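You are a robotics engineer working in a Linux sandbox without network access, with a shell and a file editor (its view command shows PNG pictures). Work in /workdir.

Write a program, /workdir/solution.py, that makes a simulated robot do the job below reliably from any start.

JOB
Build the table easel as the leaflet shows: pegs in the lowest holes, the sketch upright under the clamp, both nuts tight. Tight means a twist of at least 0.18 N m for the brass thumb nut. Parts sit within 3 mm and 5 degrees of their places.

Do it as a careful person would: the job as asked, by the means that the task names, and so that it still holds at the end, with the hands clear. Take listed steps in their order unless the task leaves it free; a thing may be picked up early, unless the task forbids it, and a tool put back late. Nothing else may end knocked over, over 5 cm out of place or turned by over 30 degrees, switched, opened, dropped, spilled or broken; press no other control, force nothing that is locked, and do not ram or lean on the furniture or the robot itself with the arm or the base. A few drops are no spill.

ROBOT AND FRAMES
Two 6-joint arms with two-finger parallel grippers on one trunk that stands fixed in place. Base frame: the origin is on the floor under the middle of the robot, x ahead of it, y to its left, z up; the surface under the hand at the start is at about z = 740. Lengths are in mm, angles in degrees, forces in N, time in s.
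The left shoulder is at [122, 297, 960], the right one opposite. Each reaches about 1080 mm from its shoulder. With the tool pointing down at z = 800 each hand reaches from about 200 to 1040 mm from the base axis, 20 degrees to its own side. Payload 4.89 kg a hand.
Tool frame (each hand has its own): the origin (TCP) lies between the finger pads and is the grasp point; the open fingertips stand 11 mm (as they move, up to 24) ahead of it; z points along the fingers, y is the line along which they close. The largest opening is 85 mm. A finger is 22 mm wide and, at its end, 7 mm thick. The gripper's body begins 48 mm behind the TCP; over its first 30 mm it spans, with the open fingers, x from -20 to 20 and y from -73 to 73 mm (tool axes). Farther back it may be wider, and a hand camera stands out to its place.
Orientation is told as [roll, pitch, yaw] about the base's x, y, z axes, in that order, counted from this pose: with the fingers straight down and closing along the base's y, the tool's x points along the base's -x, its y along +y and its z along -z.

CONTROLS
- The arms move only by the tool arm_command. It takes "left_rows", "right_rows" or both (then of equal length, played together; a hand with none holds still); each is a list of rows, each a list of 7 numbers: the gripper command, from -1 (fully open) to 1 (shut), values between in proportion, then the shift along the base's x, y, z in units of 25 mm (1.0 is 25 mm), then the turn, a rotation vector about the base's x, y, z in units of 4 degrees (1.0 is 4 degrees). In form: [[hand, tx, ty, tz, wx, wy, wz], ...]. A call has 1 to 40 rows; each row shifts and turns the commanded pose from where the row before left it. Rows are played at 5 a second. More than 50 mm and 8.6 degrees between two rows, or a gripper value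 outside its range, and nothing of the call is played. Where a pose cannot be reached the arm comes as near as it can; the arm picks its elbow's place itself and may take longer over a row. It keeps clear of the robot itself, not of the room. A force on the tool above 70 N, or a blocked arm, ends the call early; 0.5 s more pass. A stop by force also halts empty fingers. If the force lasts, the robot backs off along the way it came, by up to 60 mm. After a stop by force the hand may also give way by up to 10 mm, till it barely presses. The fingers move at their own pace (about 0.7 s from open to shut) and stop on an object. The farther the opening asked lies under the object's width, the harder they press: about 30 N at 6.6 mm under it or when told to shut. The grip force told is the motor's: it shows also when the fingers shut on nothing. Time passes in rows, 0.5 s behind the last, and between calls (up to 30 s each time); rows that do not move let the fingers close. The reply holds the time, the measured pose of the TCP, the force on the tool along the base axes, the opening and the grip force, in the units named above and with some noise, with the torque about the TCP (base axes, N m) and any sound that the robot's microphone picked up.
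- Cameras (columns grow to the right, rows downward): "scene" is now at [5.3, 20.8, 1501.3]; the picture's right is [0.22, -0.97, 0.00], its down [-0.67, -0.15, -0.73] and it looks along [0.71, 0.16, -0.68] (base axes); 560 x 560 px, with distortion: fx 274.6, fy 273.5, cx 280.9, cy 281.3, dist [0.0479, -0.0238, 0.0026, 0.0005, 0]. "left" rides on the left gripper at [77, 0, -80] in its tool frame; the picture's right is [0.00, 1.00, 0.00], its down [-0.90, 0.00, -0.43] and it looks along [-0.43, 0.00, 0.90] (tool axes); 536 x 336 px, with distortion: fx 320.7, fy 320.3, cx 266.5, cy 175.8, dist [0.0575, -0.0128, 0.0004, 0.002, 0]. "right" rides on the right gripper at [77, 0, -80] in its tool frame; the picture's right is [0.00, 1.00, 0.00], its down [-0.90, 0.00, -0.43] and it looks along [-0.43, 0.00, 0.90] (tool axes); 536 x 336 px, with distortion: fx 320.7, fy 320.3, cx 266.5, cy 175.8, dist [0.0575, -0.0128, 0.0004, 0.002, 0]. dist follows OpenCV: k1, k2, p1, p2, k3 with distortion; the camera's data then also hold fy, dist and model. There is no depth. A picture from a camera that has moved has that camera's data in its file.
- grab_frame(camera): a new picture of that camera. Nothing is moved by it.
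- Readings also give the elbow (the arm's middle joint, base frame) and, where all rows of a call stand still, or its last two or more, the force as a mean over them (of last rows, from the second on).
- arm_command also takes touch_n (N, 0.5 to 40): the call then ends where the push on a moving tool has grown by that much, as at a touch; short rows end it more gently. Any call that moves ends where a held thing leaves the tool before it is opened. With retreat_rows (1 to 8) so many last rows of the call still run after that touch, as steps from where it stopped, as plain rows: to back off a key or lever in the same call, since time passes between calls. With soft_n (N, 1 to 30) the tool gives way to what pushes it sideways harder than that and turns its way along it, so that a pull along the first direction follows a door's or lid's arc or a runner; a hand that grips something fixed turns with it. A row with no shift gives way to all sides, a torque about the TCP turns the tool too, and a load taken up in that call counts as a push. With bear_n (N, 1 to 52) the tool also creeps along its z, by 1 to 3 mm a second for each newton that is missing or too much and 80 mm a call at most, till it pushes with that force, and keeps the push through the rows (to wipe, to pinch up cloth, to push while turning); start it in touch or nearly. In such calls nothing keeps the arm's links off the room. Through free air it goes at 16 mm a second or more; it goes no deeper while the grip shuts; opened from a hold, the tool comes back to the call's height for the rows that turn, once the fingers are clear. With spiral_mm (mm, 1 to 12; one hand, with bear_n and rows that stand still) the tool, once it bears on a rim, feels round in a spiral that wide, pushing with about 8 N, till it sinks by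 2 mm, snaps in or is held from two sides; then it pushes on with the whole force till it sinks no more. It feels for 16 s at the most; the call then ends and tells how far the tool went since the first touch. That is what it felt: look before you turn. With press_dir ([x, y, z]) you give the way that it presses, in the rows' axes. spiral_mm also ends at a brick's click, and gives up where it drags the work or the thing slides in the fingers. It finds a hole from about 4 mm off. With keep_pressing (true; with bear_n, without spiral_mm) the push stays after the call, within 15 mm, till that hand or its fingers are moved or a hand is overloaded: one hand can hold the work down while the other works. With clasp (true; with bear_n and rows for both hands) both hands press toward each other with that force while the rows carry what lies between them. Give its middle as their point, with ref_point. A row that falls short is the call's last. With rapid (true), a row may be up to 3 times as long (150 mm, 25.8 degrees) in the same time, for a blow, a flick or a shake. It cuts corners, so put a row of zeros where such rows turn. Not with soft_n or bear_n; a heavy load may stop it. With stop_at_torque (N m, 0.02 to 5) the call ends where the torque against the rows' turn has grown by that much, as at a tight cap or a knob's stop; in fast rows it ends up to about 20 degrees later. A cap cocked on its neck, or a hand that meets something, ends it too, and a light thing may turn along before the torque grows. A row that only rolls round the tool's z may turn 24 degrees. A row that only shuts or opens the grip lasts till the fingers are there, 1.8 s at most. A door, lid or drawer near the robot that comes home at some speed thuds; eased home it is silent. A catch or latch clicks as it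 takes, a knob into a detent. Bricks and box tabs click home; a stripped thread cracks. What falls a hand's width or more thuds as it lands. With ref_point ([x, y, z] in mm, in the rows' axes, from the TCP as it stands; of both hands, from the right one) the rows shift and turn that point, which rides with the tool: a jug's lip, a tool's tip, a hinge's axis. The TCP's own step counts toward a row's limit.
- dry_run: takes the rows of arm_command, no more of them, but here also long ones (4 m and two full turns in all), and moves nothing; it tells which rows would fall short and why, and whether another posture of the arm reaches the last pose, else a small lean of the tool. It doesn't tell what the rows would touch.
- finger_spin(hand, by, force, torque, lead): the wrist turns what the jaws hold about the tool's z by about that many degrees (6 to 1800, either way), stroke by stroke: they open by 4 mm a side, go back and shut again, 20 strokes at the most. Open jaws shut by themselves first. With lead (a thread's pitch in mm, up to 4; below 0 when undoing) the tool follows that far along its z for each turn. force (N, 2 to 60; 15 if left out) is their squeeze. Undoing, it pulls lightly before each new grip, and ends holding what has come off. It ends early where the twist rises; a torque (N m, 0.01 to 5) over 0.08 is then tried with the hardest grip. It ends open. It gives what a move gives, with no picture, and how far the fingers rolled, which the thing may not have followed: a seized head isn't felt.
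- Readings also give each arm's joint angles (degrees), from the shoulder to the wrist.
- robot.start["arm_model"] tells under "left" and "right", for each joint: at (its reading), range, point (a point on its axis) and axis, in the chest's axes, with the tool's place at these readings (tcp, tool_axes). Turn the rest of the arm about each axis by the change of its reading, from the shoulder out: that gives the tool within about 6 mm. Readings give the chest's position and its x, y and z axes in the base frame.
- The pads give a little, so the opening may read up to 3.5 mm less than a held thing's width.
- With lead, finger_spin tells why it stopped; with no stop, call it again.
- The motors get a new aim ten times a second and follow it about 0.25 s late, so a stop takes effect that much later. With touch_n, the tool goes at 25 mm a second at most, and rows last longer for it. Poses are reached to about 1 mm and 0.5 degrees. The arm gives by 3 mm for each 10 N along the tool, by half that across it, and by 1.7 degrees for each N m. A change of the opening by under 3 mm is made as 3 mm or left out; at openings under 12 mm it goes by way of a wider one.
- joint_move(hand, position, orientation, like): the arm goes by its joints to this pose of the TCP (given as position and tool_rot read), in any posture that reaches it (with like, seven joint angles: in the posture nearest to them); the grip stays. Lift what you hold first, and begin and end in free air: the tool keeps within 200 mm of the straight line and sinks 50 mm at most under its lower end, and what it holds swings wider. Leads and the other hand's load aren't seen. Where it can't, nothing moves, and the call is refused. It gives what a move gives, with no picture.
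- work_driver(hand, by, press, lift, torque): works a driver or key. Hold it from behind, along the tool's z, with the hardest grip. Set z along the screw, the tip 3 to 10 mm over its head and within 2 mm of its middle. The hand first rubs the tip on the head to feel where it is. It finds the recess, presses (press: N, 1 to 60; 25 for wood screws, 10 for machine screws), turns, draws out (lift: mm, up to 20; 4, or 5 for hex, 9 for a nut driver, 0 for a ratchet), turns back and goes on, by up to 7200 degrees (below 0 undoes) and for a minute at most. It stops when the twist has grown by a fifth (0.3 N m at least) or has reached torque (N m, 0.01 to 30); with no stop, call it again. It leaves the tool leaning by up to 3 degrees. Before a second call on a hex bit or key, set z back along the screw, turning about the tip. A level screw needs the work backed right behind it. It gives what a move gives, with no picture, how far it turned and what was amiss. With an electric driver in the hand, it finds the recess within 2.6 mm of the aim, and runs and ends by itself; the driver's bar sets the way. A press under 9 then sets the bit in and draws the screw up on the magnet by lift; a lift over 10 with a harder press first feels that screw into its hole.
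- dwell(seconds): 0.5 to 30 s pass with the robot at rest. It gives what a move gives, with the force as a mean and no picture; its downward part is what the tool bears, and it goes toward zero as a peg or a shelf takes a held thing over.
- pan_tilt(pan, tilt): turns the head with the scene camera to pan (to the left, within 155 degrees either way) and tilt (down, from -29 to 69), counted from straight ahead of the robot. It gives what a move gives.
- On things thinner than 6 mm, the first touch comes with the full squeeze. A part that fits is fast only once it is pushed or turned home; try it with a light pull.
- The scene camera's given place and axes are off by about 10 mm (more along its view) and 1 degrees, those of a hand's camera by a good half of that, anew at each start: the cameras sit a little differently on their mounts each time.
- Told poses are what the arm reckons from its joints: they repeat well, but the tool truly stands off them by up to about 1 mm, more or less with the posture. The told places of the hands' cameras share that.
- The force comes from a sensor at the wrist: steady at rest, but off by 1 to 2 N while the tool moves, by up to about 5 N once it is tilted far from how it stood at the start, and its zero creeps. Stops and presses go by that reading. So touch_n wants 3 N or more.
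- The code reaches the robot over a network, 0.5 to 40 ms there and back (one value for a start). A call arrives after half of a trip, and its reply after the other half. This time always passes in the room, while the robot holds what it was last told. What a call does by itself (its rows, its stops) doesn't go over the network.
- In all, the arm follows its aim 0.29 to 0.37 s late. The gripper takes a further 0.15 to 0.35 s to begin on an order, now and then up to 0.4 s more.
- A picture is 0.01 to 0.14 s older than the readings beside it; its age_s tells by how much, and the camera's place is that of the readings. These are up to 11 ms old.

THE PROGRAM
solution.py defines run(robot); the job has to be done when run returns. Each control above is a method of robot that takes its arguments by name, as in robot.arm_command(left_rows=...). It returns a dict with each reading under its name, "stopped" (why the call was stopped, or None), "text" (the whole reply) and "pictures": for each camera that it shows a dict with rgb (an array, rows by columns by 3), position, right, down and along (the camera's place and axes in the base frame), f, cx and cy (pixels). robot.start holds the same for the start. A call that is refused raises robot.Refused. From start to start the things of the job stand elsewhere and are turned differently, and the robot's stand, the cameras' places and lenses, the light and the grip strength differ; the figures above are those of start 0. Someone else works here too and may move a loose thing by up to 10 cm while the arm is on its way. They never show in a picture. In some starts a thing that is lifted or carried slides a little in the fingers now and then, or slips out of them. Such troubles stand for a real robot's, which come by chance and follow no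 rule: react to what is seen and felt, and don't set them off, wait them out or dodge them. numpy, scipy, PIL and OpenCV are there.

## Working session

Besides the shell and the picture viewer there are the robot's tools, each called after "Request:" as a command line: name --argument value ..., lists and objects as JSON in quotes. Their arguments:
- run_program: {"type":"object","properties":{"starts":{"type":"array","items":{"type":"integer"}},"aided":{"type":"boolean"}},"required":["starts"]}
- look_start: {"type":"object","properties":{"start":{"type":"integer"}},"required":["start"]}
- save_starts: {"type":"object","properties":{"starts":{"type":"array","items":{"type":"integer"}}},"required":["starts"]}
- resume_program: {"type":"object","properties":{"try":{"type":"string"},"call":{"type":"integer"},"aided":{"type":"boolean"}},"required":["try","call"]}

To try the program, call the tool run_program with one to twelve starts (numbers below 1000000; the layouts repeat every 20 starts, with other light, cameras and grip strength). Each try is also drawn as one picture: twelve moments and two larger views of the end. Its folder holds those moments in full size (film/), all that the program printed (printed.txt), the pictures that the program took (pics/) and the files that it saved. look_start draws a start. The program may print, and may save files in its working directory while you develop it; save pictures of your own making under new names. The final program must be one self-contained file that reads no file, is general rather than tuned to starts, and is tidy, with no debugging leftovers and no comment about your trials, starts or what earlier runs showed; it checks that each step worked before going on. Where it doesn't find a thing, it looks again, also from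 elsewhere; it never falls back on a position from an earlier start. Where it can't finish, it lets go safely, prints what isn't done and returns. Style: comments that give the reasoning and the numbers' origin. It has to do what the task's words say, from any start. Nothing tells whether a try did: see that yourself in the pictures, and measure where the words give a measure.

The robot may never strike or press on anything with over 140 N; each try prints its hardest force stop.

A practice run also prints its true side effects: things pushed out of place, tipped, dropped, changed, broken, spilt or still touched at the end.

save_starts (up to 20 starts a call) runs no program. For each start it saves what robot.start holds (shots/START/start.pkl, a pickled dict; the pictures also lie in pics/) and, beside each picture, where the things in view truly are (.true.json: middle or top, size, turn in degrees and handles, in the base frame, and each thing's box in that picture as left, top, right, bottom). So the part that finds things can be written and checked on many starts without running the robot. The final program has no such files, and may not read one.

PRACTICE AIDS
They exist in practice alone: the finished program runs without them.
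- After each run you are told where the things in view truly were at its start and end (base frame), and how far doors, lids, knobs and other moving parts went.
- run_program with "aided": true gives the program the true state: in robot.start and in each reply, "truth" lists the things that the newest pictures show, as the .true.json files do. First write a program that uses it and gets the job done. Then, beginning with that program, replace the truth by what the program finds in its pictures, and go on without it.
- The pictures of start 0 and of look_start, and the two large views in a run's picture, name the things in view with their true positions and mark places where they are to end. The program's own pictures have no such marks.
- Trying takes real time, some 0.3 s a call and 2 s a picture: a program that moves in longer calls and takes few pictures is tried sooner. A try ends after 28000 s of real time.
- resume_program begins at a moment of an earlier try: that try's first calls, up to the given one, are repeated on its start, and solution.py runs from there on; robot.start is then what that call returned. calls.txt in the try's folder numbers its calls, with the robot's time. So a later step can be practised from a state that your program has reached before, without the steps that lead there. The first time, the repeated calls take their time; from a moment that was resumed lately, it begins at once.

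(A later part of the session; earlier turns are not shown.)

```bash
cd /workdir; cat dev/p9_job.py
```

```text
# ---------------------------------------------------------------------------
# The job.
# ---------------------------------------------------------------------------
# The leaflet's steps: each part, and its place in the base's frame.
STEPS = [("upright", FEET @ shift(side * SPAN)) for side in (1, -1)]
STEPS += [("peg", EASEL @ shift(side * SPAN, 8, LOW_HOLE) @ rx(90)) for side in (-1, 1)]
STEPS += [("ledge", EASEL @ shift(0, 0, LEDGE_Z)),
          ("canvas", EASEL @ shift(0, -16.5, LEDGE_Z + BOARD)),
          ("clamp", EASEL @ shift(0, 0, LEDGE_Z + BOARD + CANVAS[2])),
          ("rail", EASEL @ shift(0, 0, POST))]
STEPS += [(kind, EASEL @ shift(side * SPAN, 0, POST + BOARD + z))
          for kind, z in (("washer", 0), ("nut", 2)) for side in (-1, 1)]
STEPS += [("cup", RECESS @ shift(0, 0, -11))]
COUNTS = collections.Counter(kind for kind, _ in STEPS)
MOVABLE = list(COUNTS)
LIGHT = ("upright", "peg", "ledge", "clamp", "rail", "cup")     # these may be laid aside

# How a part goes home along its own z. gates: how far from its place it must pass a rim, the
# first where it meets its mates; stop: how far from its place the fingers must leave it;
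# push: the force that shows that it is home, in N; looks: where it is held while the camera
# measures the mates, as (away from the camera, towards the front, over the first gate). A part
# hides what is under it, so it is held aside; a board so far that both studs show.
# safe: how far from its place its mates hold it, so that it may be let go and pressed on later;
# retreat: how far the hand backs straight off afterwards; at the top it has little reach left;
# doubt: how far short of its stop it counts as home. The canvas has no rim to land on: if it
# touches early, it has slid down in the fingers.
Fitting = collections.namedtuple("Fitting", "gates stop push looks safe retreat doubt", defaults=[0, 45, 2.5])
FITTINGS = {
    "upright": Fitting([SOCKET_DEPTH], 0, 20, [(0, 0, 25), (0, 0, 5)], safe=10),
    "peg": Fitting([16], 0, 26, [(0, 0, 25), (0, 0, 5)], safe=11),
    "ledge": Fitting([STUD_TIP - LEDGE_Z, POST - LEDGE_Z], 0, 5, [(0, 42, 25)], safe=155),
    "canvas": Fitting([10], 0, 3, [(0, 15, 21)], doubt=12),
    "clamp": Fitting([49, 21, 6], 0, 6, [(0, 55, 25), (70, 55, 25)], safe=16.5),
    "rail": Fitting([STUD_TIP - POST], 0, 6, [(0, 40, 25), (70, 40, 25)], safe=12),
    "washer": Fitting([10], 5.3, 3, [(0, 0, 27), (24, 36, 14), (24, -36, 14), (22, 0, 14)], retreat=32),
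    "nut": Fitting([8], 5.3, 3, [(0, 0, 27), (24, 24, 14), (24, -24, 14)], retreat=30),
    "cup": Fitting([11, 7], 0, 5, [(0, 0, 40)]),
}
# Where a part is tried again when it lands on a rim, in mm from the first aim. The narrowest
# lead-in, a stud's, catches it from 1.2 mm off, so these leave no gaps.
PROBES = [(0, 0)] + [(1.9 * np.cos(a), 1.9 * np.sin(a)) for a in np.radians([0, 180, 60, 240, 120, 300])]
RUN_DOWN = 5 * 360      # a nut has 6 mm to go at a pitch of 1 mm; after this turn it is within 1 mm

# The camera's x, y (to the arm's own side) and height over the table, the tool's pitch and
# yaw, and the opening. Together the two arms' views cover the table from several sides.
SURVEY = [(560, 420, 540, 15, 0, 85), (730, 400, 500, -5, 0, 50), (780, 440, 450, 5, -75, 85),
          (680, 90, 490, -5, 0, 85), (540, 70, 520, 15, 0, 50), (620, 40, 450, 5, 70, 85)]
# Close views of a thing: the tool's pitch and yaw, the distance for the base, and the opening.
CLOSE_UPS = [(0, 0, 400, 85), (-25, 70, 330, 60), (-30, 0, 280, 85), (-10, -45, 360, 60), (10, -90, 400, 85)]


class Job(Hands):
    def __init__(self, robot):
        super().__init__(robot)
        self.base = None
        self.block_x = None     # the way that the small parts' block points
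        self.flaws = []         # what is built in, but not as it should be

    def built(self, kinds=None):
        return [t for t in self.things if t.place is not None and (kinds is None or t.kind in kinds)]

    def move_easel(self, move):
        for thing in self.built():
            thing.pose = move @ thing.pose

    def missing(self, kind):
        return COUNTS.get(kind, 1) - sum(t.kind == kind for t in self.things)

    # -- Looking ------------------------------------------------------------
    @contextlib.contextmanager
    def minding(self, things):
        """For a while, keep the arms clear of these too."""
        self.things += things
        try:
            yield
        finally:
            self.things = [t for t in self.things if t not in things]

    def tour(self, round_number):
        """Views of the whole table; each further round takes them from other places. What
        stands there may be unknown, so the arms stay over the canvas and the leaflet."""
        dx, dy, dyaw = ((0, 0, 0), (-50, 70, 25), (20, -70, -25))[round_number % 3]
        views = []
        for arm in self.arms:
            self.park(arm)
        with self.minding([Thing("unknown", shift(x, 0, self.table), plain_shape((depth, 1600, height)))
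                           for x, depth, height in ((600, 400, 140), (1100, 640, 275))]):
            for arm in self.arms:
                self.park(self.other(arm))
                for x, y, height, pitch, yaw, arm.opening in SURVEY:
                    tool = rz(arm.sign * (yaw + dyaw)) @ ry(pitch) @ DOWN
                    eye = np.array([x + dx, arm.sign * (y + dy), self.table + height])
                    views += self.view_from(arm, moved(tool, eye - (tool @ CAMERA)[:3, 3]))
        return views

    def view_from(self, arm, tool):
        """A list of one view, or of none if the arm cannot get there."""
        poses = self.route(arm, tool)
        return [] if poses is None or arm.play(poses) else [arm.look()]

    def close_ups(self, arm, centre, scale=1.0):
        self.park(self.other(arm))
        views = []
        for pitch, yaw, distance, arm.opening in CLOSE_UPS:
            tool = rz(-arm.sign * yaw) @ ry(pitch) @ DOWN
            views += self.view_from(arm, moved(tool, centre - apply(tool @ CAMERA, (0, 0, scale * distance))))
        return views

    def first_sight(self, views):
        """Learn the table's tints, and the cameras' mounts from the base, which way round
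        ever its edges fit best."""
        for arm in self.arms:
            # The table top is the least red thing in view, and fills about half of it.
            tints = np.vstack([v.tints()[~v.blind & (v.rgb[..., 0] < 250)] for v in views if v.arm is arm])
            arm.teal = np.median(tints[tints[:, 0] < np.percentile(tints[:, 0], 15) + 0.1], 0)

        def best(arm, guesses):
            results = []
            for guess in guesses:
                arm.mount = CAMERA
                results.append((*calibrate(arm, [v for v in views if v.arm is arm], guess), arm.mount))
            return max(results, key=lambda result: result[1], default=(None, 0, CAMERA))

        # A camera that sees little of the base may settle on wrong edges, so it starts once
        # more from where the other one has found it.
        guesses = [place @ under for _, place, under in Plan(views, self.table).candidates("base", False)]
        results = [best(arm, guesses) for arm in self.arms]
        surer = max(results, key=lambda result: result[1])
        results = [result if result is surer else max(result, best(arm, surer[:1]), key=lambda result: result[1])
                   for arm, result in zip(self.arms, results)] if guesses else results
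        log("first sight", min(r[1] for r in results), [(untwist(inv(CAMERA) @ m), b[2, 3], e) for b, e, m in results])  #DEV
        if min(edges for _, edges, _ in results) < 0.65 or gap(results[0][0], results[1][0])[0] > 10:
            raise Trouble("the base is not in sight")
        for arm, (_, _, mount) in zip(self.arms, results):
            arm.mount = mount
        for view in views:
            view.hang()
        self.table = np.mean([base[2, 3] for base, _, _ in results])
        self.base = Thing("base", surer[0])
        self.base.place = shift()
        self.things = [self.base]

    def survey(self, round_number):
        """Find the easel and all loose things anew: from afar those that lie as the kit is
        laid out, and then the others close up."""
        views = self.tour(round_number)
        if self.base is None:
            self.first_sight(views)
        plan = Plan(views, self.table)
        if self.top is None:
            self.top = plan.top
        self.find_easel(plan)
        self.things = self.built() + self.loose("holder")
        for thing in self.built():
            plan.strike_out(thing)
        for kind in (k for k in LOOKS if k not in self.doubted and LOOKS[k][0] != BRASS):
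            for _ in range(self.missing(kind)):
                for merit, _, pose in plan.find(kind, self.solids())[:1]:
                    log("  found", kind, "%.2f" % merit, pose[:3, 3], round(heading(pose[:3, 0])))  #DEV
                    # Of the leaflet, only the foot is sought by colour.
                    if merit > {"leaflet": 0.3, "block": 0.45}.get(kind, 0.6):
                        self.add(plan, kind, pose)
        for kind in (k for k in LOOKS if k in MOVABLE):
            while self.missing(kind) and self.hunt(plan, kind):
                pass

    def find_easel(self, plan):
        fits = []
        for guess in [self.base.pose] + [place @ under for _, place, under in plan.candidates("base", False)]:
            parts = [Thing(t.kind, guess @ t.place) for t in self.built()]
            move, edges = fit(plan.views, parts, guess, FROM_AFAR, (), (14, 8, 4, 2.5))
            fits.append((edges, move @ guess))
        edges, pose = max(fits, key=lambda found: found[0])
        log("  found easel", edges, pose[:3, 3])  #DEV
        if edges < 0.4:
            raise Trouble("the easel is not in sight")
        self.move_easel(pose @ inv(self.base.pose))

    def add(self, plan, kind, pose):
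        """Take note of a found thing, and of those whose places go with it."""
        if kind == "block":     # its edges are the same both ways round, but not its brass, while it has all
            if self.block_x is None:
                self.block_x = max((pose, pose @ rz(180)), key=lambda T: sum(
                    plan.brass(T @ seat) for seat in SEATS["nut"] + SEATS["washer"]))[:3, 0]
            pose = pose if pose[:3, 0] @ self.block_x > 0 else pose @ rz(180)
        self.things = [t for t in self.things if not t.kind == kind == "holder"] + [Thing(kind, pose)]
        plan.strike_out(self.things[-1])
        if kind == "canvas" and 4 < pose[2, 3] - self.table < 12 and pose[2, 2] > 0.99:
            self.add(plan, "holder", moved(pose, (0, 0, -8)))
        for small, seat in ((k, pose @ seat) for k in SEATS for seat in SEATS[k] if kind == "block"):
            move, edges = fit(plan.views, [Thing(small, seat)], seat, (2, 2, 1e-3, 1e-3, 1e-3, 1e-3), self.solids())
            log("  seat", small, edges, plan.brass(seat))  #DEV
            seated = edges > 0.7 if small == "peg" else plan.brass(seat) > 0.35 and small not in self.doubted
            if seated and self.missing(small):
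                self.add(plan, small, move @ seat)

    def hunt(self, plan, kind):
        """Look closely where the far views show something like a thing; True if it is one."""
        leads = [(merit, Thing(kind, pose), [moved(place, (0, 0, self.table - place[2, 3]))])
                 for merit, place, pose in plan.find(kind, self.solids(), anywhere=True)[:4] if merit > 0.3]
        # A peg that lies on the block is as dark as it, and only its edges can show it.
        leads += [(0, Thing("block", t.pose),
                   [t.pose @ shift(x, y) for x in range(-90, 91, 12) for y in range(-42, 43, 12)])
                  for t in self.loose("block") if kind == "peg"]
        for merit, suspect, places in leads:
            pose, views = suspect.pose, []
            arms = sorted(self.arms, key=lambda a: -a.sign * pose[1, 3])
            with self.minding([suspect]):
                for scale, arm in itertools.product((0.6 if suspect.kind in ROUND else 0.9, 1.15), arms):
                    if len(views) < 3:
                        views += self.close_ups(arm, suspect.middle(), scale)
            log("  hunt", kind, merit, suspect.middle(), len(views))  #DEV
            if len(views) > 1:
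                merit, pose = locate(views, kind, places, self.solids())
                log("    close", merit, Thing(kind, pose).middle(), "tilt", np.degrees(np.arccos(pose[2, 2].clip(-1, 1))))  #DEV
                shot("hunt_" + kind, views[0], [Thing(kind, pose)], self.solids())  #DEV
            if merit > (0.62 if len(views) > 1 else 0.75):
                self.add(plan, kind, pose)
                return True
        return False

    def measure(self):
        """Close views of the base fix each camera's mount more exactly than the far ones."""
        heights = []
        for arm in self.arms:
            views, mount = self.close_ups(arm, apply(self.base.pose, (0, 0, 30))), arm.mount
            pose, edges = calibrate(arm, views, self.base.pose, self.solids([self.base]))
            log("measure", arm.side, len(views), edges, untwist(inv(CAMERA) @ arm.mount), pose[:3, 3], heading(pose[:3, 0]))  #DEV
            if edges < 0.6:
                arm.mount = mount
                raise Trouble("the base is not where it was")
            self.base.pose = pose
            heights.append(pose[2, 3])
        for thing in self.things:
            assumed = pose[2, 3] if thing is self.base else self.table
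            thing.pose = moved(thing.pose, (0, 0, np.mean(heights) - assumed))
        self.table = np.mean(heights)

    # -- Planning -----------------------------------------------------------
    def station(self, goal, tool, fitting, look=(0, 0, 25)):
        """The tool's pose for one of a fitting's looks; tool is its pose in the part's frame."""
        lengthwise, aside, height = look
        T = goal @ shift(0, 0, fitting.gates[0] + height) @ tool
        front = T[:3, 1] * (-1 if T[:3, 1] @ self.base.pose[:3, 1] > 0 else 1)
        return moved(T, aside * front + lengthwise * np.cross(T[:3, 1], goal[:3, 2]))

    def seatings(self, thing, place):
        """The arms and grips that can seat a thing, each with its best turn of the place."""
        fitting = FITTINGS[thing.kind]
        found = {}
        # The other hand holds the base against a peg, which it cannot if the arms cross.
        for arm in (a for a in self.arms if thing.kind != "peg" or a.sign * place[0, 3] < 0):
            obstacles = self.obstacles(arm, [thing], [self.other(arm).rest])

            def merit(goal, grip):
                way_in = [self.station(goal, grip.tool, fitting, fitting.looks[0])]
                way_in += [goal @ shift(0, 0, h) @ grip.tool
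                           for h in np.linspace(fitting.gates[0] + 8, fitting.stop, 4)]
                # A peg is seen best, and the hand is highest, with the camera straight above it.
< truncated lines 262-649 >
...ow its middle is shifted and turned from its pose."""
        middle, trials = shift(*thing.hull().mean(0)), []
        for start in starts:
            pose = thing.pose @ start
            move, edges = fit(views, [Thing(thing.kind, pose)], thing.pose @ middle, sigma, self.solids([thing]))
            offset = untwist(inv(thing.pose @ middle) @ move @ pose @ middle)
            trials.append((edges - np.abs(start[:3, 3]) @ (0.002, 0, 0.02), edges, offset))
        _, edges, offset = max(trials, key=lambda trial: trial[0])
        log("  result", thing.kind, offset, edges, len(views), [round(float(t[1]), 2) for t in trials])  #DEV
        [shot("done_" + thing.kind, v, [t for t in self.built() if t is not thing] + [Thing(thing.kind, thing.pose @ middle @ twist(offset) @ inv(middle))]) for v in views[:4]]  #DEV
        return edges, offset

    def inspect(self, arm, thing, goal):
        """The pose that a part is to end in, and its offset from there, or None if it is not
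        seen: by a new picture, and if that does not show it, from other sides too. The
        canvas always needs those, as only its ends tell where it is on the ledge."""
        thing.pose, views, canvas = goal, [arm.look()], thing.kind == "canvas"
        starts = [shift(x) for x in range(-20, 21, 5)] if canvas else [shift(0, 0, z) for z in (0, 5, 10)]
        if thing.kind == "peg":     # the push may have moved the base
            thing.pose = goal = self.sight_easel(views) @ goal
        for look_again in [True] if canvas else [False, True]:
            if look_again:
                self.other(arm).back_out()
                views += self.close_ups(arm, thing.middle())
            if canvas:
                self.sight_easel(views)
                thing.pose = goal = self.base.pose @ arm.hold.place
            edges, offset = self.offset(views, thing, starts)
            # In one picture, up to half of an absent part's edges fall on those of its mates.
            if edges > (0.47 if look_again else 0.6):
                return goal, offset
        return goal, None

    def finish(self, arm, goal, fitting):
        """Tighten the load if it is a nut, else take the push off it, and let go.
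        Returns False for a nut that is not tight."""
        tight = arm.load.kind != "nut" or self.screw(arm)
        if arm.load.kind != "nut":
            arm.line(moved(arm.pose, goal[:3, 2] * 0.5))
        self.let_go(arm, arm.pose @ shift(0, 0, -fitting.retreat))
        return tight

    def seat(self, arm):
        """Build the load in, let go, and make sure of it."""
        thing, fitting = arm.load, FITTINGS[arm.load.kind]
        goal = self.approach(arm, arm.hold.place)
        (self.drive if thing.kind == "peg" else self.insert)(arm, goal, fitting)
        tool = inv(thing.held)
        self.make_sure(arm, thing, goal, tool, self.finish(arm, goal, fitting))

    def stand_by(self, arm, thing, tool):
        """Bring the open hand before a part on the easel, to where it backs off after seating it."""
        arm.opening = arm.hold.grip.width + 12
        self.travel(arm, thing.pose @ tool @ shift(0, 0, -FITTINGS[thing.kind].retreat))

    def fallen_home(self, kind, place):
        """Whether a missing part has dropped into its place; then it is made sure of like any other."""
        thing = Thing(kind, self.base.pose @ place)
        for hold in sorted(self.seatings(thing, place), key=lambda hold: -hold.merit)[:1]:
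            arm, thing.pose = hold.arm, self.base.pose @ hold.place
            arm.hold = hold
            self.park(self.other(arm))
            with self.minding([thing]):
                self.stand_by(arm, thing, hold.grip.tool)
                goal, offset = self.inspect(arm, thing, thing.pose)
            if offset is not None:
                self.things.append(thing)
                self.make_sure(arm, thing, goal, hold.grip.tool, tight=kind != "nut")
                return True
        return False

    def make_sure(self, arm, thing, goal, tool, tight):
        """Look at a part that is let go. If it is short of its place, press it on where it is;
        pictures tell that to 1.5 mm for a peg, else to 2.5 mm. The canvas alone has no mates
        that centre it, and is set anew if it stands over 1.5 mm aside."""
        fitting, helper = FITTINGS[thing.kind], self.other(arm)
        for last in (False, False, True):
            goal, offset = self.inspect(arm, thing, goal)
            if offset is None:
                raise Trouble("the %s is not seen in its place" % thing.kind)
            aside, proud = offset[0] * (thing.kind == "canvas"), max(offset[2], 0)
            thing.pose = goal @ shift(aside, 0, proud)
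            # A washer that hangs on its stud's thread is run down by the nut.
            down = thing.turned > RUN_DOWN or proud < {"peg": 1.5, "washer": np.inf}.get(thing.kind, 2.5)
            home = tight and down and abs(aside) < 1.5
            if home or last:
                break
            log("  AGAIN", aside, proud, tight)  #DEV
            if gap(arm.aim, thing.pose @ tool)[0] > fitting.retreat + 30:
                self.stand_by(arm, thing, tool)
            arm.way_out = arm.aim
            if thing.kind == "peg":
                if helper.way_out is None:
                    self.brace(helper, goal, tool)
                self.poke(arm, thing.pose)
            # The hand stays turned as it is: after screwing, its joint may be at a stop.
            elif not arm.line(moved(arm.aim, (thing.pose @ tool - arm.aim)[:3, 3]), 5, touch_n=6):
                arm.jaws(0)
                arm.load, thing.held = thing, inv(tool)
                arm.hold, arm.gripped = arm.hold._replace(source=thing.pose), thing.held
                if thing.kind == "canvas":
                    arm.line(moved(arm.aim, 4 * goal[:3, 2]))
                    self.insert(arm, goal, fitting)
                elif thing.kind != "nut":
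                    self.press(arm, goal, fitting._replace(push=fitting.push + 4), (arm.force, arm.torque))
                tight = self.finish(arm, goal, fitting)
            arm.back_out()
        off = np.hypot(aside, proud)
        if not tight or (off > 3 and not home):
            self.flaws.append("a %s is %s" % (thing.kind, "%.0f mm from its place" % off if tight else "not tight"))
        thing.place = EASEL @ inv(FEET) @ arm.hold.place if thing.kind == "upright" else arm.hold.place
        for part in self.built():
            part.pose = self.base.pose @ part.place
        helper.back_out()
        self.park(helper)

    def screw(self, arm):
        """The nut is tightened to 0.28 N m, which leaves the sensor's 0.03 N m of noise three
        times over the 0.18 asked for. Returns whether that twist was reached. The turns tell
        how far down the nut is; the hand's own height strays by 3 mm over the strokes."""
        nut = arm.load

        def spin(by, torque):
            lead = float(np.sign(by))
            reply = arm.read(arm.robot.finger_spin(hand=arm.side, by=by, force=20, torque=torque, lead=lead))
            arm.aim = arm.pose
            nut.turned += reply["fingers rolled"]
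            log("    spin", by, nut.turned, arm.width, arm.force, arm.torque)  #DEV
            if arm.width < arm.hold.grip.width - 3.5:
                arm.lost, nut.turned = True, 0
                raise Trouble("the nut has fallen off its stud")
            return "rose to the torque asked" in str(reply["stopped"])

        freed = False
        for _ in range(6):
            # A grip of 20 N slips over the nut's ribs at about 0.24 N m. So once the fingers
            # have turned farther than the nut can, 0.23 N m has to do.
            if spin(1800, 0.23 if nut.turned > RUN_DOWN + 400 else 0.28):
                if nut.turned > RUN_DOWN or freed:
                    return True
                spin(-180, 0.6)     # a nut that binds high on its stud sits askew; a turn back frees it
                freed = True
        return False

    def nudge(self, arm, spot, depth):
        """Push with shut fingers against a spot's z, so deep past it, the hand leaning to its y.
        This goes by sight: pushed so high up, the easel gives way at a force that the wrist
        hardly feels."""
        balls, obstacles, ways = hand_balls(0), self.obstacles(arm), []
        for lean, aside, roll in itertools.product((20, 30, 40), (0, -30, 30), range(0, 360, 90)):
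            tool = rz(aside) @ rx(-lean) @ rz(roll) @ DOWN
            tip = min(apply(tool, balls[:, :3]) - np.outer(balls[:, 3], Z), key=lambda point: point[2])
            way = [spot @ shift(*(height * Z - tip)) @ tool for height in (-depth, 4, 12, 30)]
            if way[0][2, 2] < -0.3 and self.room_along(arm, way[1:], obstacles, 0, close=True) >= AMPLE - 1:
                ways.append((self.ease(arm, way[-1]) - lean / 10, way))
        arm.opening = 0
        for _, (end, _, near, far) in sorted(ways, key=lambda way: -way[0])[:3]:
            poses = self.route(arm, far)
            if poses is not None and not arm.play(poses):
                arm.way_out = far
                arm.jaws(0)
                arm.settle(near)
                arm.line(end, 1.5, rest=1, touch_n=6)
                log("  nudged", len(ways), (inv(spot) @ end)[:3, 2], (arm.pose - end)[:3, 3] @ spot[:3, :3], arm.force @ spot[:3, :3], arm.reply["stopped"])  #DEV
                arm.line(near, 1.5)
                return arm.back_out()
        log("  NO NUDGE", len(ways))  #DEV

    def check_canvas(self, last):
        """Only its weight keeps the canvas against the uprights. If a jolt moves it forward, the
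        clamp, whose middle lies over the canvas's back edge, tips back by its 5 degrees of play.
        Either is pushed home if it is off by more than the pictures' doubt."""
        canvas, clamp = self.built(["canvas"]) + self.built(["clamp"])
        arms = sorted(self.arms, key=lambda arm: -arm.sign * self.base.pose[1, 3])
        for arm, depth in zip(itertools.cycle(arms), (2, 2, 3, 3, None)):
            views = self.close_ups(arm, canvas.middle())
            self.sight_easel(views)
            seen = {canvas: self.offset(views, canvas, [shift(0, y) for y in (0, -2.5, -5)], (2, 2, 1, 2, 1, 1)),
                    clamp: self.offset(views, clamp, [rx(a) for a in (0, -4, 4)], (1, 1, 2, 3, 1, 1))}
            forward, tilt = -seen[canvas][1][1], seen[clamp][1][3]
            log("  TRUE", [(t["name"].split()[-1], t["centre"], t["tilt"]) for t in arm.robot.grab_frame(camera="scene").get("truth", []) if "canvas" in t["name"] and "holder" not in t["name"]])  #DEV
            if depth and forward > 0.8:
                self.nudge(arm, canvas.pose @ shift(0, -CANVAS[1] / 2, CANVAS[2] / 2) @ rx(90), depth)
            elif depth and abs(tilt) > 2.5:
                self.nudge(arm, clamp.pose @ shift(0, -24, BOARD) @ rz(180), depth - 1)
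            else:
                break
        for thing, (edges, offset) in seen.items():
            if last and (edges < 0.47 or np.linalg.norm(offset[:3]) > 3 or np.linalg.norm(offset[3:]) > 4):
                self.flaws.append("the %s has not stayed in its place" % thing.kind)

    # -- After a mishap -----------------------------------------------------
    def clear_hands(self):
        """Back out of close quarters, and put down what a hand still holds. That hand goes
        first, while the other may still hold the base."""
        for arm in sorted(self.arms, key=lambda arm: arm.load is None):
            if arm.lost:        # it is taken to lie under the hand until it is found again
                self.solids()
                thing, arm.load, arm.lost = arm.load, None, False
                thing.pose = moved(thing.pose, (0, 0, self.table - thing.outline()[:, 2].min()))
            if not arm.load and arm.opening == 0 and arm.width > 1:
                arm.jaws(arm.width + 12)
            arm.back_out()
        for arm in self.arms:
            if arm.load:
                self.park(self.other(arm))
                self.put_away(arm)

    def put_away(self, arm):
        """Set the load down: where it came from, if it lay level there, or on the bare table."""
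        thing, hold = arm.load, arm.hold
        stand_in = Thing(thing.kind, hold.source)
        spots = itertools.chain([] if thing.kind == "canvas" or leaning(stand_in) else [hold.source],
                                self.free_spots(stand_in, [self.base.footprint(40)], leaning(stand_in)))
        tried = []
        for spot in itertools.islice(spots, 400):
            if len(tried) < 3 and all(gap(spot, other)[0] > 80 for other in tried) \
                    and self.holds(thing, spot, [hold], setting=True):
                if self.set_down(arm, spot, doubt=True):
                    return
                tried.append(spot)
        raise Trouble("there is no room to put the %s down" % thing.kind)


def run(robot):
    job = Job(robot)
    tasks = [("setting the base", job.place_base), ("measuring", job.measure), ("making room", job.prepare)]
    for kind, place in STEPS:
        tasks.append(("fitting the " + kind, functools.partial(job.build, kind, place)))
        if kind in ("clamp", "cup"):
            tasks.append(("checking the canvas", functools.partial(job.check_canvas, last=kind == "cup")))
    troubles, unsure = [], True
    DEV["W"], total = job, len(tasks)  #DEV
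    if RESUME: del tasks[:restore(job, pickle.loads(base64.b64decode(RESUME)))]; unsure = False  #DEV
    while tasks and troubles.count(tasks[0]) < 6:
        try:
            if unsure:
                job.clear_hands()
                job.survey(len(troubles))
                unsure = False
                checkpoint(job, total - len(tasks))  #DEV
            tasks[0][1]()
            del tasks[0]
            checkpoint(job, total - len(tasks))  #DEV
            if total - len(tasks) >= STOP: return  #DEV
        except Exception as trouble:    # whatever it is, the remedy is to free the hands and look anew
            print("While %s: %s." % (tasks[0][0], trouble))
            log("TROUBLE", trouble, "" if isinstance(trouble, Trouble) else __import__("traceback").format_exc()); [shot("trouble", a.look(), [t for t in job.things if t.kind in SHAPES]) for a in job.arms if gap(a.pose, a.rest)[0] > 30]  #DEV
            if STRICT: return  #DEV
            troubles, unsure = troubles + tasks[:1], True
            job.doubted.add(job.latest)
    for last_step in [job.clear_hands] + [functools.partial(job.park, arm) for arm in job.arms]:
        try:
            last_step()
        except (Trouble, robot.Refused) as trouble:
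            print("While clearing the hands: %s." % trouble)
    log("TRUTH", [(t["name"], t["centre"], t["yaw"], t["tilt"]) for t in robot.grab_frame(camera="scene").get("truth", [])])  #DEV
    undone = job.flaws + [name for name, _ in tasks]
    print("Not done: %s." % "; ".join(undone) if undone else "The easel is built.")
```

```bash
cd /workdir/dev; cat > z_258c.py <<'E'
def run(robot):
    job=Job(robot); DEV['W']=job; a=job.arms[1]; a.opening=30; DEV['shots']=False
    def truth(): return next((np.array(t['centre']) for t in robot.grab_frame(camera=a.side).get('truth',[]) if 'washer' in t['name'] and t['centre'][2]<900),None)
    log([t for t in robot.grab_frame(camera=a.side).get('truth',[]) if 'washer' in t['name'] or 'block' in t['name']])
    grip=[g for g in grips('washer') if g.skims][0]
    yaw=heading((a.pose@inv(grip.tool))[:3,0]); a.line(moved(a.aim,(0,0,25)),5); home=np.array([684,-156,760.])
    for lean,off,bear,asks in VAR:
        c=truth()
        if c is None or c[2]>762: log('lost',c); return
        g=Grip(shift(-(11*np.cos(np.radians(lean))+off),0,1.3),21,lean,0,0,True)
        T=shift(c[0],c[1],760)@rz(yaw)@g.tool
        a.opening=26
        a.line(moved(T,(0,0,20)),10); a.settle(moved(T,(0,0,1))); f0=a.force.copy(); t0=a.torque.copy(); a.line(moved(a.aim,(0,0,-6)),.5,touch_n=3); z=a.pose[2,3]-T[2,3]; f1=a.force-f0
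        if bear: a.line(moved(a.aim,(0,0,-0.3*bear)),1,rest=2)
        f2=a.force-f0; t2=(a.torque-t0)@T[:3,:3]; z2=a.pose[2,3]-T[2,3]
        ws=[]
        for ask in asks: a.opening=ask; a.play([a.aim]*6); ws+=[a.width,a.squeeze,a.pose[2,3]-T[2,3],a.force[2]-f0[2],'/']
        a.line(moved(a.pose,(0,0,25)),5); a.play([moved(a.aim,(0,15*(k%4>1),0)) for k in range(9)]); c2=truth()
        ok=c2 is not None and c2[2]>770
        log('VAR',lean,off,bear,asks,'c',c,'touch',z,f1[2],'borne',z2,f2,t2,'shut',*ws,'later',a.width,a.squeeze,'OK' if ok else 'MISS',None if c2 is None else apply(inv(a.pose@inv(g.tool)),c2))
        if ok: a.line(moved(shift(*home)@rz(yaw)@g.tool,(0,0,20)),10); a.line(moved(a.aim,(0,0,-20)),5)
        a.jaws(30); a.line(moved(T,(0,0,25)),10)
VAR=[(58,2,8,[18]),(58,0,8,[18]),(45,2,8,[18]),(58,2,16,[18]),(58,2,8,[23,19.5]),(58,2,0,[23,19.5]),(45,1,16,[18]),(58,1,3,[18]),(58,4,8,[18]),(64,2,8,[18])]
E
python3 build.py z_258c.py
```

```text
2531 lines
```

Request:
resume_program --try "088_start258" --call 470 --aided true

```text
start 258: the program ran to its end; ended at 965 s after 151 calls; force stops 0; side effects: none; picture: runs/091_start258/film.png
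truly, at the start (base frame, mm): easel base middle [787.0, 67.0, 770.0], turned 5.0 degrees; canvas ledge middle [696.0, 429.0, 749.0], turned -97.0 degrees; sketched canvas middle [826.0, -137.0, 811.0], turned -80.0 degrees; canvas clamp middle [782.0, 408.0, 749.0], turned -88.0 degrees; top rail middle [850.0, 396.0, 746.0], turned -89.0 degrees; steel water cup middle [540.0, -180.0, 765.0], turned -5.0 degrees; easel upright middle [528.0, 339.0, 748.0], turned 1.0 degrees; ledge peg middle [571.0, 32.0, 764.0], turned 144.0 degrees; brass washer middle [672.0, -128.0, 769.0], turned -101.0 degrees; easel upright middle [593.0, 429.0, 748.0], turned 0.0 degrees; ledge peg middle [662.0, 272.0, 764.0], turned 9.0 degrees; brass washer middle [661.0, -182.0, 769.0], turned -101.0 degrees; brass thumb nut middle [643.0, -255.0, 767.0], turned -101.0 degrees; brass thumb nut middle [698.0, -265.0, 767.0], turned -101.0 degrees; small parts block middle [682.0, -201.0, 754.0], turned -101.0 degrees; canvas holder middle [826.0, -137.0, 755.0], turned -80.0 degrees
truly, at the end (base frame, mm): easel base middle [595.0, 80.0, 770.0], turned -80.0 degrees; canvas ledge middle [624.0, 86.0, 845.0], turned -80.0 degrees; sketched canvas middle [630.0, 85.0, 912.0], turned -80.0 degrees; canvas clamp middle [648.0, 90.0, 976.0], turned -80.0 degrees; top rail middle [662.0, 92.0, 998.0], turned 100.0 degrees; steel water cup middle [540.0, -180.0, 765.0], turned -5.0 degrees; easel upright middle [630.0, 148.0, 888.0], turned -80.0 degrees; easel upright middle [651.0, 29.0, 888.0], turned -80.0 degrees; ledge peg middle [603.0, 143.0, 831.0], turned -121.0 degrees; brass washer middle [683.0, -156.0, 761.0], turned 70.0 degrees; small parts block middle [685.0, -204.0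, 754.0], turned -101.0 degrees; canvas holder middle [826.0, -137.0, 755.0], turned -80.0 degrees
```

```bash
cd /workdir; cp dev/final_088.py solution.py; grep -v '#' runs/091*/log.txt | cut -c1-900
```

```text
 751.6 [{'name': 'brass washer', 'centre': [679.0, -153.0, 761.0], 'size': [21.0, 21.0, 2.0], 'yaw': 92.0, 'tilt': 0, 'foot_top_z': [760.0, 762.0]}, {'name': 'small parts block', 'centre': [682.0, -201.0, 754.0], 'size': [200.0, 100.0, 28.0], 'yaw': -101.0, 'tilt': 0, 'foot_top_z': [740.0, 768.0]}]
 774.4 VAR 58 2 8 [18] c [ 679. -153.  761.] touch -2.06 0.40 borne -2.16 [-0.13 -0.53  4.89] [0.06 0.13 0.08] shut 20.80 5.60 -2.06 4.96 / later 20.80 5.40 OK [-0.09 -0.12  2.64]
 793.8 VAR 58 0 8 [18] c [ 684. -156.  761.] touch -2.16 1.70 borne -2.26 [-0.17  0.24  6.15] [-0.02 -0.09  0.02] shut 18.80 0.80 -1.96 7.52 / later 18.20 0.10 MISS [ -6.14   0.71 -22.22]
 811.3 VAR 45 2 8 [18] c [ 690. -152.  761.] touch 0.46 0.10 borne -0.14 [-1.94 -1.83  3.55] [0.09 0.03 0.01] shut 18.50 0.10 -1.74 2.06 / later 18.50 0.10 MISS [  2.53   0.64 -22.34]
 829.8 VAR 58 2 16 [18] c [ 689. -154.  761.] touch -1.96 0.50 borne -2.26 [ 0.49 -0.41 12.33] [0.12 0.21 0.08] shut 20.80 4.20 -1.96 12.61 / later 18.20 0.00 MISS [ 3.07 -0.23 -9.6 ]
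 850.9 VAR 58 2 8 [23, 19.5] c [ 687. -156.  761.] touch -1.96 0.90 borne -2.06 [0.5  0.27 5.34] [0.03 0.01 0.07] shut 22.80 0.10 -2.16 7.53 / 19.50 11.30 -1.76 5.98 / later 19.50 11.60 OK [-0.27 -0.31  2.98]
 872.1 VAR 58 2 0 [23, 19.5] c [ 684. -156.  761.] touch -2.36 1.30 borne -2.36 [ 0.1 -0.3  1.3] [ 0.05 -0.05 -0.01] shut 22.80 0.50 -2.26 1.20 / 20.10 0.20 -2.16 1.09 / later 20.10 0.00 MISS [  0.2    1.   -22.42]
 890.5 VAR 45 1 16 [18] c [ 684. -156.  761.] touch -2.24 0.50 borne -2.34 [-1.61 -0.34 10.8 ] [0.05 0.16 0.08] shut 19.50 1.90 -2.14 11.83 / later 19.10 1.30 OK [-0.51 -0.24  3.25]
 912.3 VAR 58 1 3 [18] c [ 684. -156.  761.] touch -1.86 1.10 borne -1.96 [0.8  0.26 3.03] [ 0.07 -0.08  0.03] shut 19.10 19.80 -1.86 3.82 / later 19.10 20.00 OK [-0.15 -0.5   3.34]
 938.5 VAR 58 4 8 [18] c [ 684. -156.  761.] touch -2.06 0.80 borne -2.16 [0.62 0.09 5.3 ] [0.06 0.03 0.01] shut 19.50 1.80 -1.96 7.81 / later 19.50 1.00 OK [ 0.46 -0.25  3.28]
 960.3 VAR 64 2 8 [18] c [ 684. -156.  761.] touch -2.04 0.50 borne -2.14 [ 0.51 -0.09  4.52] [0.08 0.1  0.09] shut 19.10 17.90 -2.04 6.48 / later 19.10 17.50 OK [ 0.28 -0.23  2.66]
```

```bash
cd /workdir/dev; sed -i '/^VAR=/d' z_258c.py; cat >> z_258c.py <<'E'
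VAR=[(58,1.5,6,[18]),(58,1.5,6,[23,19]),(64,1.5,6,[18]),(64,1.5,6,[23,19]),(58,1.5,6,[22,18])]*7
E
sed -i 's/home=np.array(\[684,-156,760.\])/home=np.array([681,-155,760.])/' z_258c.py; python3 build.py z_258c.py
```

```text
2531 lines
```

Request:
resume_program --try "088_start258" --call 470 --aided true

```text
start 258: the program ran to its end; ended at 1299 s after 402 calls; force stops 0; side effects: none; picture: runs/092_start258/film.png
truly, at the start (base frame, mm): easel base middle [787.0, 67.0, 770.0], turned 5.0 degrees; canvas ledge middle [696.0, 429.0, 749.0], turned -97.0 degrees; sketched canvas middle [826.0, -137.0, 811.0], turned -80.0 degrees; canvas clamp middle [782.0, 408.0, 749.0], turned -88.0 degrees; top rail middle [850.0, 396.0, 746.0], turned -89.0 degrees; steel water cup middle [540.0, -180.0, 765.0], turned -5.0 degrees; easel upright middle [528.0, 339.0, 748.0], turned 1.0 degrees; ledge peg middle [571.0, 32.0, 764.0], turned 144.0 degrees; brass washer middle [672.0, -128.0, 769.0], turned -101.0 degrees; easel upright middle [593.0, 429.0, 748.0], turned 0.0 degrees; ledge peg middle [662.0, 272.0, 764.0], turned 9.0 degrees; brass washer middle [661.0, -182.0, 769.0], turned -101.0 degrees; brass thumb nut middle [643.0, -255.0, 767.0], turned -101.0 degrees; brass thumb nut middle [698.0, -265.0, 767.0], turned -101.0 degrees; small parts block middle [682.0, -201.0, 754.0], turned -101.0 degrees; canvas holder middle [826.0, -137.0, 755.0], turned -80.0 degrees
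truly, at the end (base frame, mm): easel base middle [595.0, 80.0, 770.0], turned -80.0 degrees; canvas ledge middle [624.0, 86.0, 845.0], turned -80.0 degrees; sketched canvas middle [630.0, 85.0, 912.0], turned -80.0 degrees; canvas clamp middle [648.0, 90.0, 976.0], turned -80.0 degrees; top rail middle [662.0, 92.0, 998.0], turned 100.0 degrees; steel water cup middle [540.0, -180.0, 765.0], turned -5.0 degrees; easel upright middle [630.0, 148.0, 888.0], turned -80.0 degrees; easel upright middle [651.0, 29.0, 888.0], turned -80.0 degrees; ledge peg middle [603.0, 143.0, 831.0], turned -121.0 degrees; brass washer middle [679.0, -141.0, 765.0], turned 114.0 degrees; small parts block middle [683.0, -201.0, 754.0], turned -101.0 degrees; canvas holder middle [826.0, -137.0, 755.0], turned -80.0 degrees
```

```bash
cd /workdir; cp dev/final_088.py solution.py; grep -v '#' runs/092*/log.txt | tail -n +2| cut -c8-260 | sort -s -k2,6
```

```text
VAR 58 1.50 6 [18] c [ 679. -153.  761.] touch -2.06 0.70 borne -2.16 [-0.05 -0.83  5.25] [0.12 0.11 0.08] shut 20.80 5.50 -2.06 5.35 / later 20.80 6.10 OK [-0.4   0.25  2.67]
VAR 58 1.50 6 [18] c [ 681. -155.  761.] touch -2.06 0.20 borne -2.16 [-0.4   0.07  4.71] [-0.05  0.14  0.07] shut 19.50 19.80 -1.76 4.61 / later 19.50 20.20 OK [ 0.52 -0.02  3.22]
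VAR 58 1.50 6 [18] c [ 681. -154.  761.] touch -2.16 0.40 borne -2.26 [ 0.29 -0.4   4.63] [0.07 0.11 0.06] shut 19.10 2.20 -2.06 5.11 / later 19.10 2.50 OK [-0.22 -0.02  2.84]
VAR 58 1.50 6 [18] c [ 681. -155.  761.] touch -1.96 0.60 borne -2.06 [0.23 0.04 4.77] [-0.01  0.01 -0.06] shut 19.10 19.60 -1.96 5.27 / later 19.10 20.30 OK [-0.65 -0.22  2.69]
VAR 58 1.50 6 [18] c [ 681. -155.  761.] touch -1.96 0.70 borne -2.06 [0.13 0.05 4.84] [0.03 0.06 0.08] shut 19.10 2.30 -1.96 5.20 / later 19.10 2.10 OK [-0.33 -0.89  3.07]
VAR 58 1.50 6 [22, 18] c [ 681. -155.  761.] touch -1.76 0.80 borne -1.86 [-0.52  0.55  4.94] [-0.08  0.07 -0.02] shut 21.40 0.00 -1.86 5.02 / 19.50 18.40 -1.66 5.15 / later 19.50 18.10 OK [-0.09 -0.3   2.13]
VAR 58 1.50 6 [22, 18] c [ 682. -154.  761.] touch -1.96 1.40 borne -2.06 [ 0.53 -0.27  5.19] [0.06 0.02 0.08] shut 22.40 1.60 -1.96 5.53 / 19.10 1.80 -2.06 5.13 / later 19.10 1.70 OK [-0.86  0.33  3.19]
VAR 58 1.50 6 [22, 18] c [ 681. -154.  761.] touch -1.86 1.10 borne -2.06 [-1.05  0.37  5.29] [-0.13 -0.01 -0.04] shut 22.10 0.10 -1.86 5.85 / 19.10 2.00 -1.76 1.09 / later 19.10 1.90 OK [0.13 0.24 2.7 ]
VAR 58 1.50 6 [22, 18] c [ 681. -156.  761.] touch -1.86 1.10 borne -2.06 [-0.02  0.4   5.15] [-0.05  0.05  0.  ] shut 22.10 0.00 -2.06 5.61 / 19.10 2.20 -2.06 0.72 / later 19.10 1.90 OK [-0.44  0.35  3.  ]
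VAR 58 1.50 6 [22, 18] c [ 680. -155.  761.] touch -1.96 0.90 borne -2.06 [ 0.96 -0.08  5.19] [0.12 0.04 0.06] shut 22.10 0.10 -1.86 5.09 / 19.10 2.60 -1.86 5.36 / later 18.20 0.00 MISS [ -4.99  -5.01 -18.24]
VAR 58 1.50 6 [23, 19] c [ 682. -154.  761.] touch -2.06 0.00 borne -2.16 [ 0.54 -0.63  4.29] [0.13 0.17 0.02] shut 23.10 0.10 -2.06 4.54 / 20.50 2.70 -1.96 4.98 / later 19.10 0.00 MISS [  2.44  -1.1  -21.78]
VAR 58 1.50 6 [23, 19] c [ 680. -155.  761.] touch -2.06 1.20 borne -2.16 [-0.04 -0.37  5.65] [ 0.02 -0.01  0.06] shut 24.40 1.40 -2.16 6.06 / 19.50 0.20 -2.06 5.55 / later 19.10 0.10 MISS [  0.01   0.34 -22.67]
VAR 58 1.50 6 [23, 19] c [ 681. -155.  761.] touch -2.16 0.50 borne -2.26 [ 0.14 -0.07  4.69] [0.03 0.08 0.09] shut 23.10 0.30 -2.16 4.59 / 19.10 10.90 -2.06 4.46 / later 19.10 11.00 OK [-0.22  0.07  2.8 ]
VAR 58 1.50 6 [23, 19] c [ 682. -154.  761.] touch -1.96 0.80 borne -2.06 [0.18 0.28 5.18] [0.01 0.   0.03] shut 23.80 0.10 -1.96 4.96 / 20.10 1.90 -1.96 5.44 / later 19.50 0.10 MISS [  0.29   0.62 -21.99]
VAR 58 1.50 6 [23, 19] c [ 681. -155.  761.] touch -2.06 1.10 borne -2.16 [ 0.35 -0.59  5.3 ] [0.08 0.   0.05] shut 22.80 0.00 -2.06 5.29 / 19.10 12.00 -1.86 5.16 / later 19.10 11.90 OK [-0.3  -0.45  3.33]
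VAR 64 1.50 6 [18] c [ 680. -155.  761.] touch -2.04 0.60 borne -2.24 [0.23 0.62 5.03] [-0.03  0.03 -0.08] shut 20.10 20.00 -2.04 5.73 / later 20.10 19.80 OK [-0.39  0.34  3.03]
VAR 64 1.50 6 [18] c [ 680. -155.  761.] touch -2.14 0.80 borne -2.14 [-0.18 -0.17  5.24] [0.04 0.12 0.02] shut 19.50 19.90 -2.04 5.29 / later 19.50 19.30 OK [-0.14 -0.31  3.11]
VAR 64 1.50 6 [18] c [ 681. -155.  761.] touch -1.94 1.30 borne -2.04 [-0.69  0.3   5.44] [-0.14  0.01 -0.05] shut 19.10 2.20 -1.94 5.91 / later 19.10 1.80 OK [ 0.5  -0.61  2.51]
VAR 64 1.50 6 [18] c [ 682. -154.  761.] touch -1.94 0.80 borne -2.14 [ 0.71 -0.25  5.08] [0.09 0.07 0.07] shut 19.10 1.90 -1.94 4.98 / later 19.10 1.40 OK [-0.73 -0.33  3.14]
VAR 64 1.50 6 [18] c [ 681. -155.  761.] touch -1.94 1.00 borne -2.04 [0.59 0.23 5.15] [ 0.02 -0.01  0.04] shut 19.10 2.10 -1.94 5.27 / later 19.10 2.10 OK [-0.24  0.17  2.53]
VAR 64 1.50 6 [23, 19] c [ 681. -154.  761.] touch -1.84 0.20 borne -1.94 [0.65 0.17 4.75] [0.03 0.09 0.08] shut 23.80 1.30 -1.94 5.23 / 19.50 1.80 -1.94 5.44 / later 20.10 1.40 OK [0.04 0.26 3.19]
VAR 64 1.50 6 [23, 19] c [ 682. -154.  761.] touch -1.94 1.00 borne -2.04 [-0.42  0.37  5.43] [-0.08  0.04 -0.05] shut 23.10 0.10 -1.94 5.56 / 19.50 0.20 -1.84 5.24 / later 19.50 0.10 MISS [  0.91   0.14 -21.94]
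VAR 64 1.50 6 [23, 19] c [ 680. -156.  761.] touch -2.04 0.70 borne -2.24 [-0.2  -0.23  5.18] [-0.01  0.13  0.09] shut 24.10 1.30 -2.14 5.36 / 19.10 0.50 -2.14 5.23 / later 19.10 0.90 OK [-0.17  0.08  2.39]
VAR 64 1.50 6 [23, 19] c [ 682. -154.  761.] touch -2.14 1.10 borne -2.24 [0.32 1.03 5.42] [-0.07 -0.04  0.08] shut 24.10 1.50 -2.24 5.70 / 19.10 9.50 -2.24 5.36 / later 19.10 9.50 OK [ 0.57 -0.79  3.01]
VAR 64 1.50 6 [23, 19] c [ 681. -155.  761.] touch -2.34 1.30 borne -2.44 [ 0.27 -0.37  5.71] [0.07 0.02 0.04] shut 22.80 0.10 -2.34 5.08 / 19.10 11.60 -2.24 4.96 / later 19.10 11.50 OK [-0.03 -0.15  2.53]
lost [ 679. -141.  765.]
```

```bash
cd /workdir/dev; sed -i '/^VAR=/d' z_258c.py; cat >> z_258c.py <<'E'
VAR=[(58,1.5,6,[17]),(58,1.5,6,[17.5]),(64,1.5,6,[17])]*5
E
python3 build.py z_258c.py
```

```text
2531 lines
```

Request:
resume_program --try "088_start258" --call 470 --aided true

```text
start 258: the program ran to its end; ended at 1108 s after 236 calls; force stops 0; side effects: none; picture: runs/093_start258/film.png
truly, at the start (base frame, mm): easel base middle [787.0, 67.0, 770.0], turned 5.0 degrees; canvas ledge middle [696.0, 429.0, 749.0], turned -97.0 degrees; sketched canvas middle [826.0, -137.0, 811.0], turned -80.0 degrees; canvas clamp middle [782.0, 408.0, 749.0], turned -88.0 degrees; top rail middle [850.0, 396.0, 746.0], turned -89.0 degrees; steel water cup middle [540.0, -180.0, 765.0], turned -5.0 degrees; easel upright middle [528.0, 339.0, 748.0], turned 1.0 degrees; ledge peg middle [571.0, 32.0, 764.0], turned 144.0 degrees; brass washer middle [672.0, -128.0, 769.0], turned -101.0 degrees; easel upright middle [593.0, 429.0, 748.0], turned 0.0 degrees; ledge peg middle [662.0, 272.0, 764.0], turned 9.0 degrees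; brass washer middle [661.0, -182.0, 769.0], turned -101.0 degrees; brass thumb nut middle [643.0, -255.0, 767.0], turned -101.0 degrees; brass thumb nut middle [698.0, -265.0, 767.0], turned -101.0 degrees; small parts block middle [682.0, -201.0, 754.0], turned -101.0 degrees; canvas holder middle [826.0, -137.0, 755.0], turned -80.0 degrees
truly, at the end (base frame, mm): easel base middle [595.0, 80.0, 770.0], turned -80.0 degrees; canvas ledge middle [624.0, 86.0, 845.0], turned -80.0 degrees; sketched canvas middle [630.0, 85.0, 912.0], turned -80.0 degrees; canvas clamp middle [648.0, 90.0, 976.0], turned -80.0 degrees; top rail middle [662.0, 92.0, 998.0], turned 100.0 degrees; steel water cup middle [540.0, -180.0, 765.0], turned -5.0 degrees; easel upright middle [630.0, 148.0, 888.0], turned -80.0 degrees; easel upright middle [651.0, 29.0, 888.0], turned -80.0 degrees; ledge peg middle [603.0, 143.0, 831.0], turned -121.0 degrees; brass washer middle [680.0, -155.0, 761.0], turned 113.0 degrees; small parts block middle [687.0, -206.0, 754.0], turned -102.0 degrees; canvas holder middle [826.0, -137.0, 755.0], turned -80.0 degrees
```

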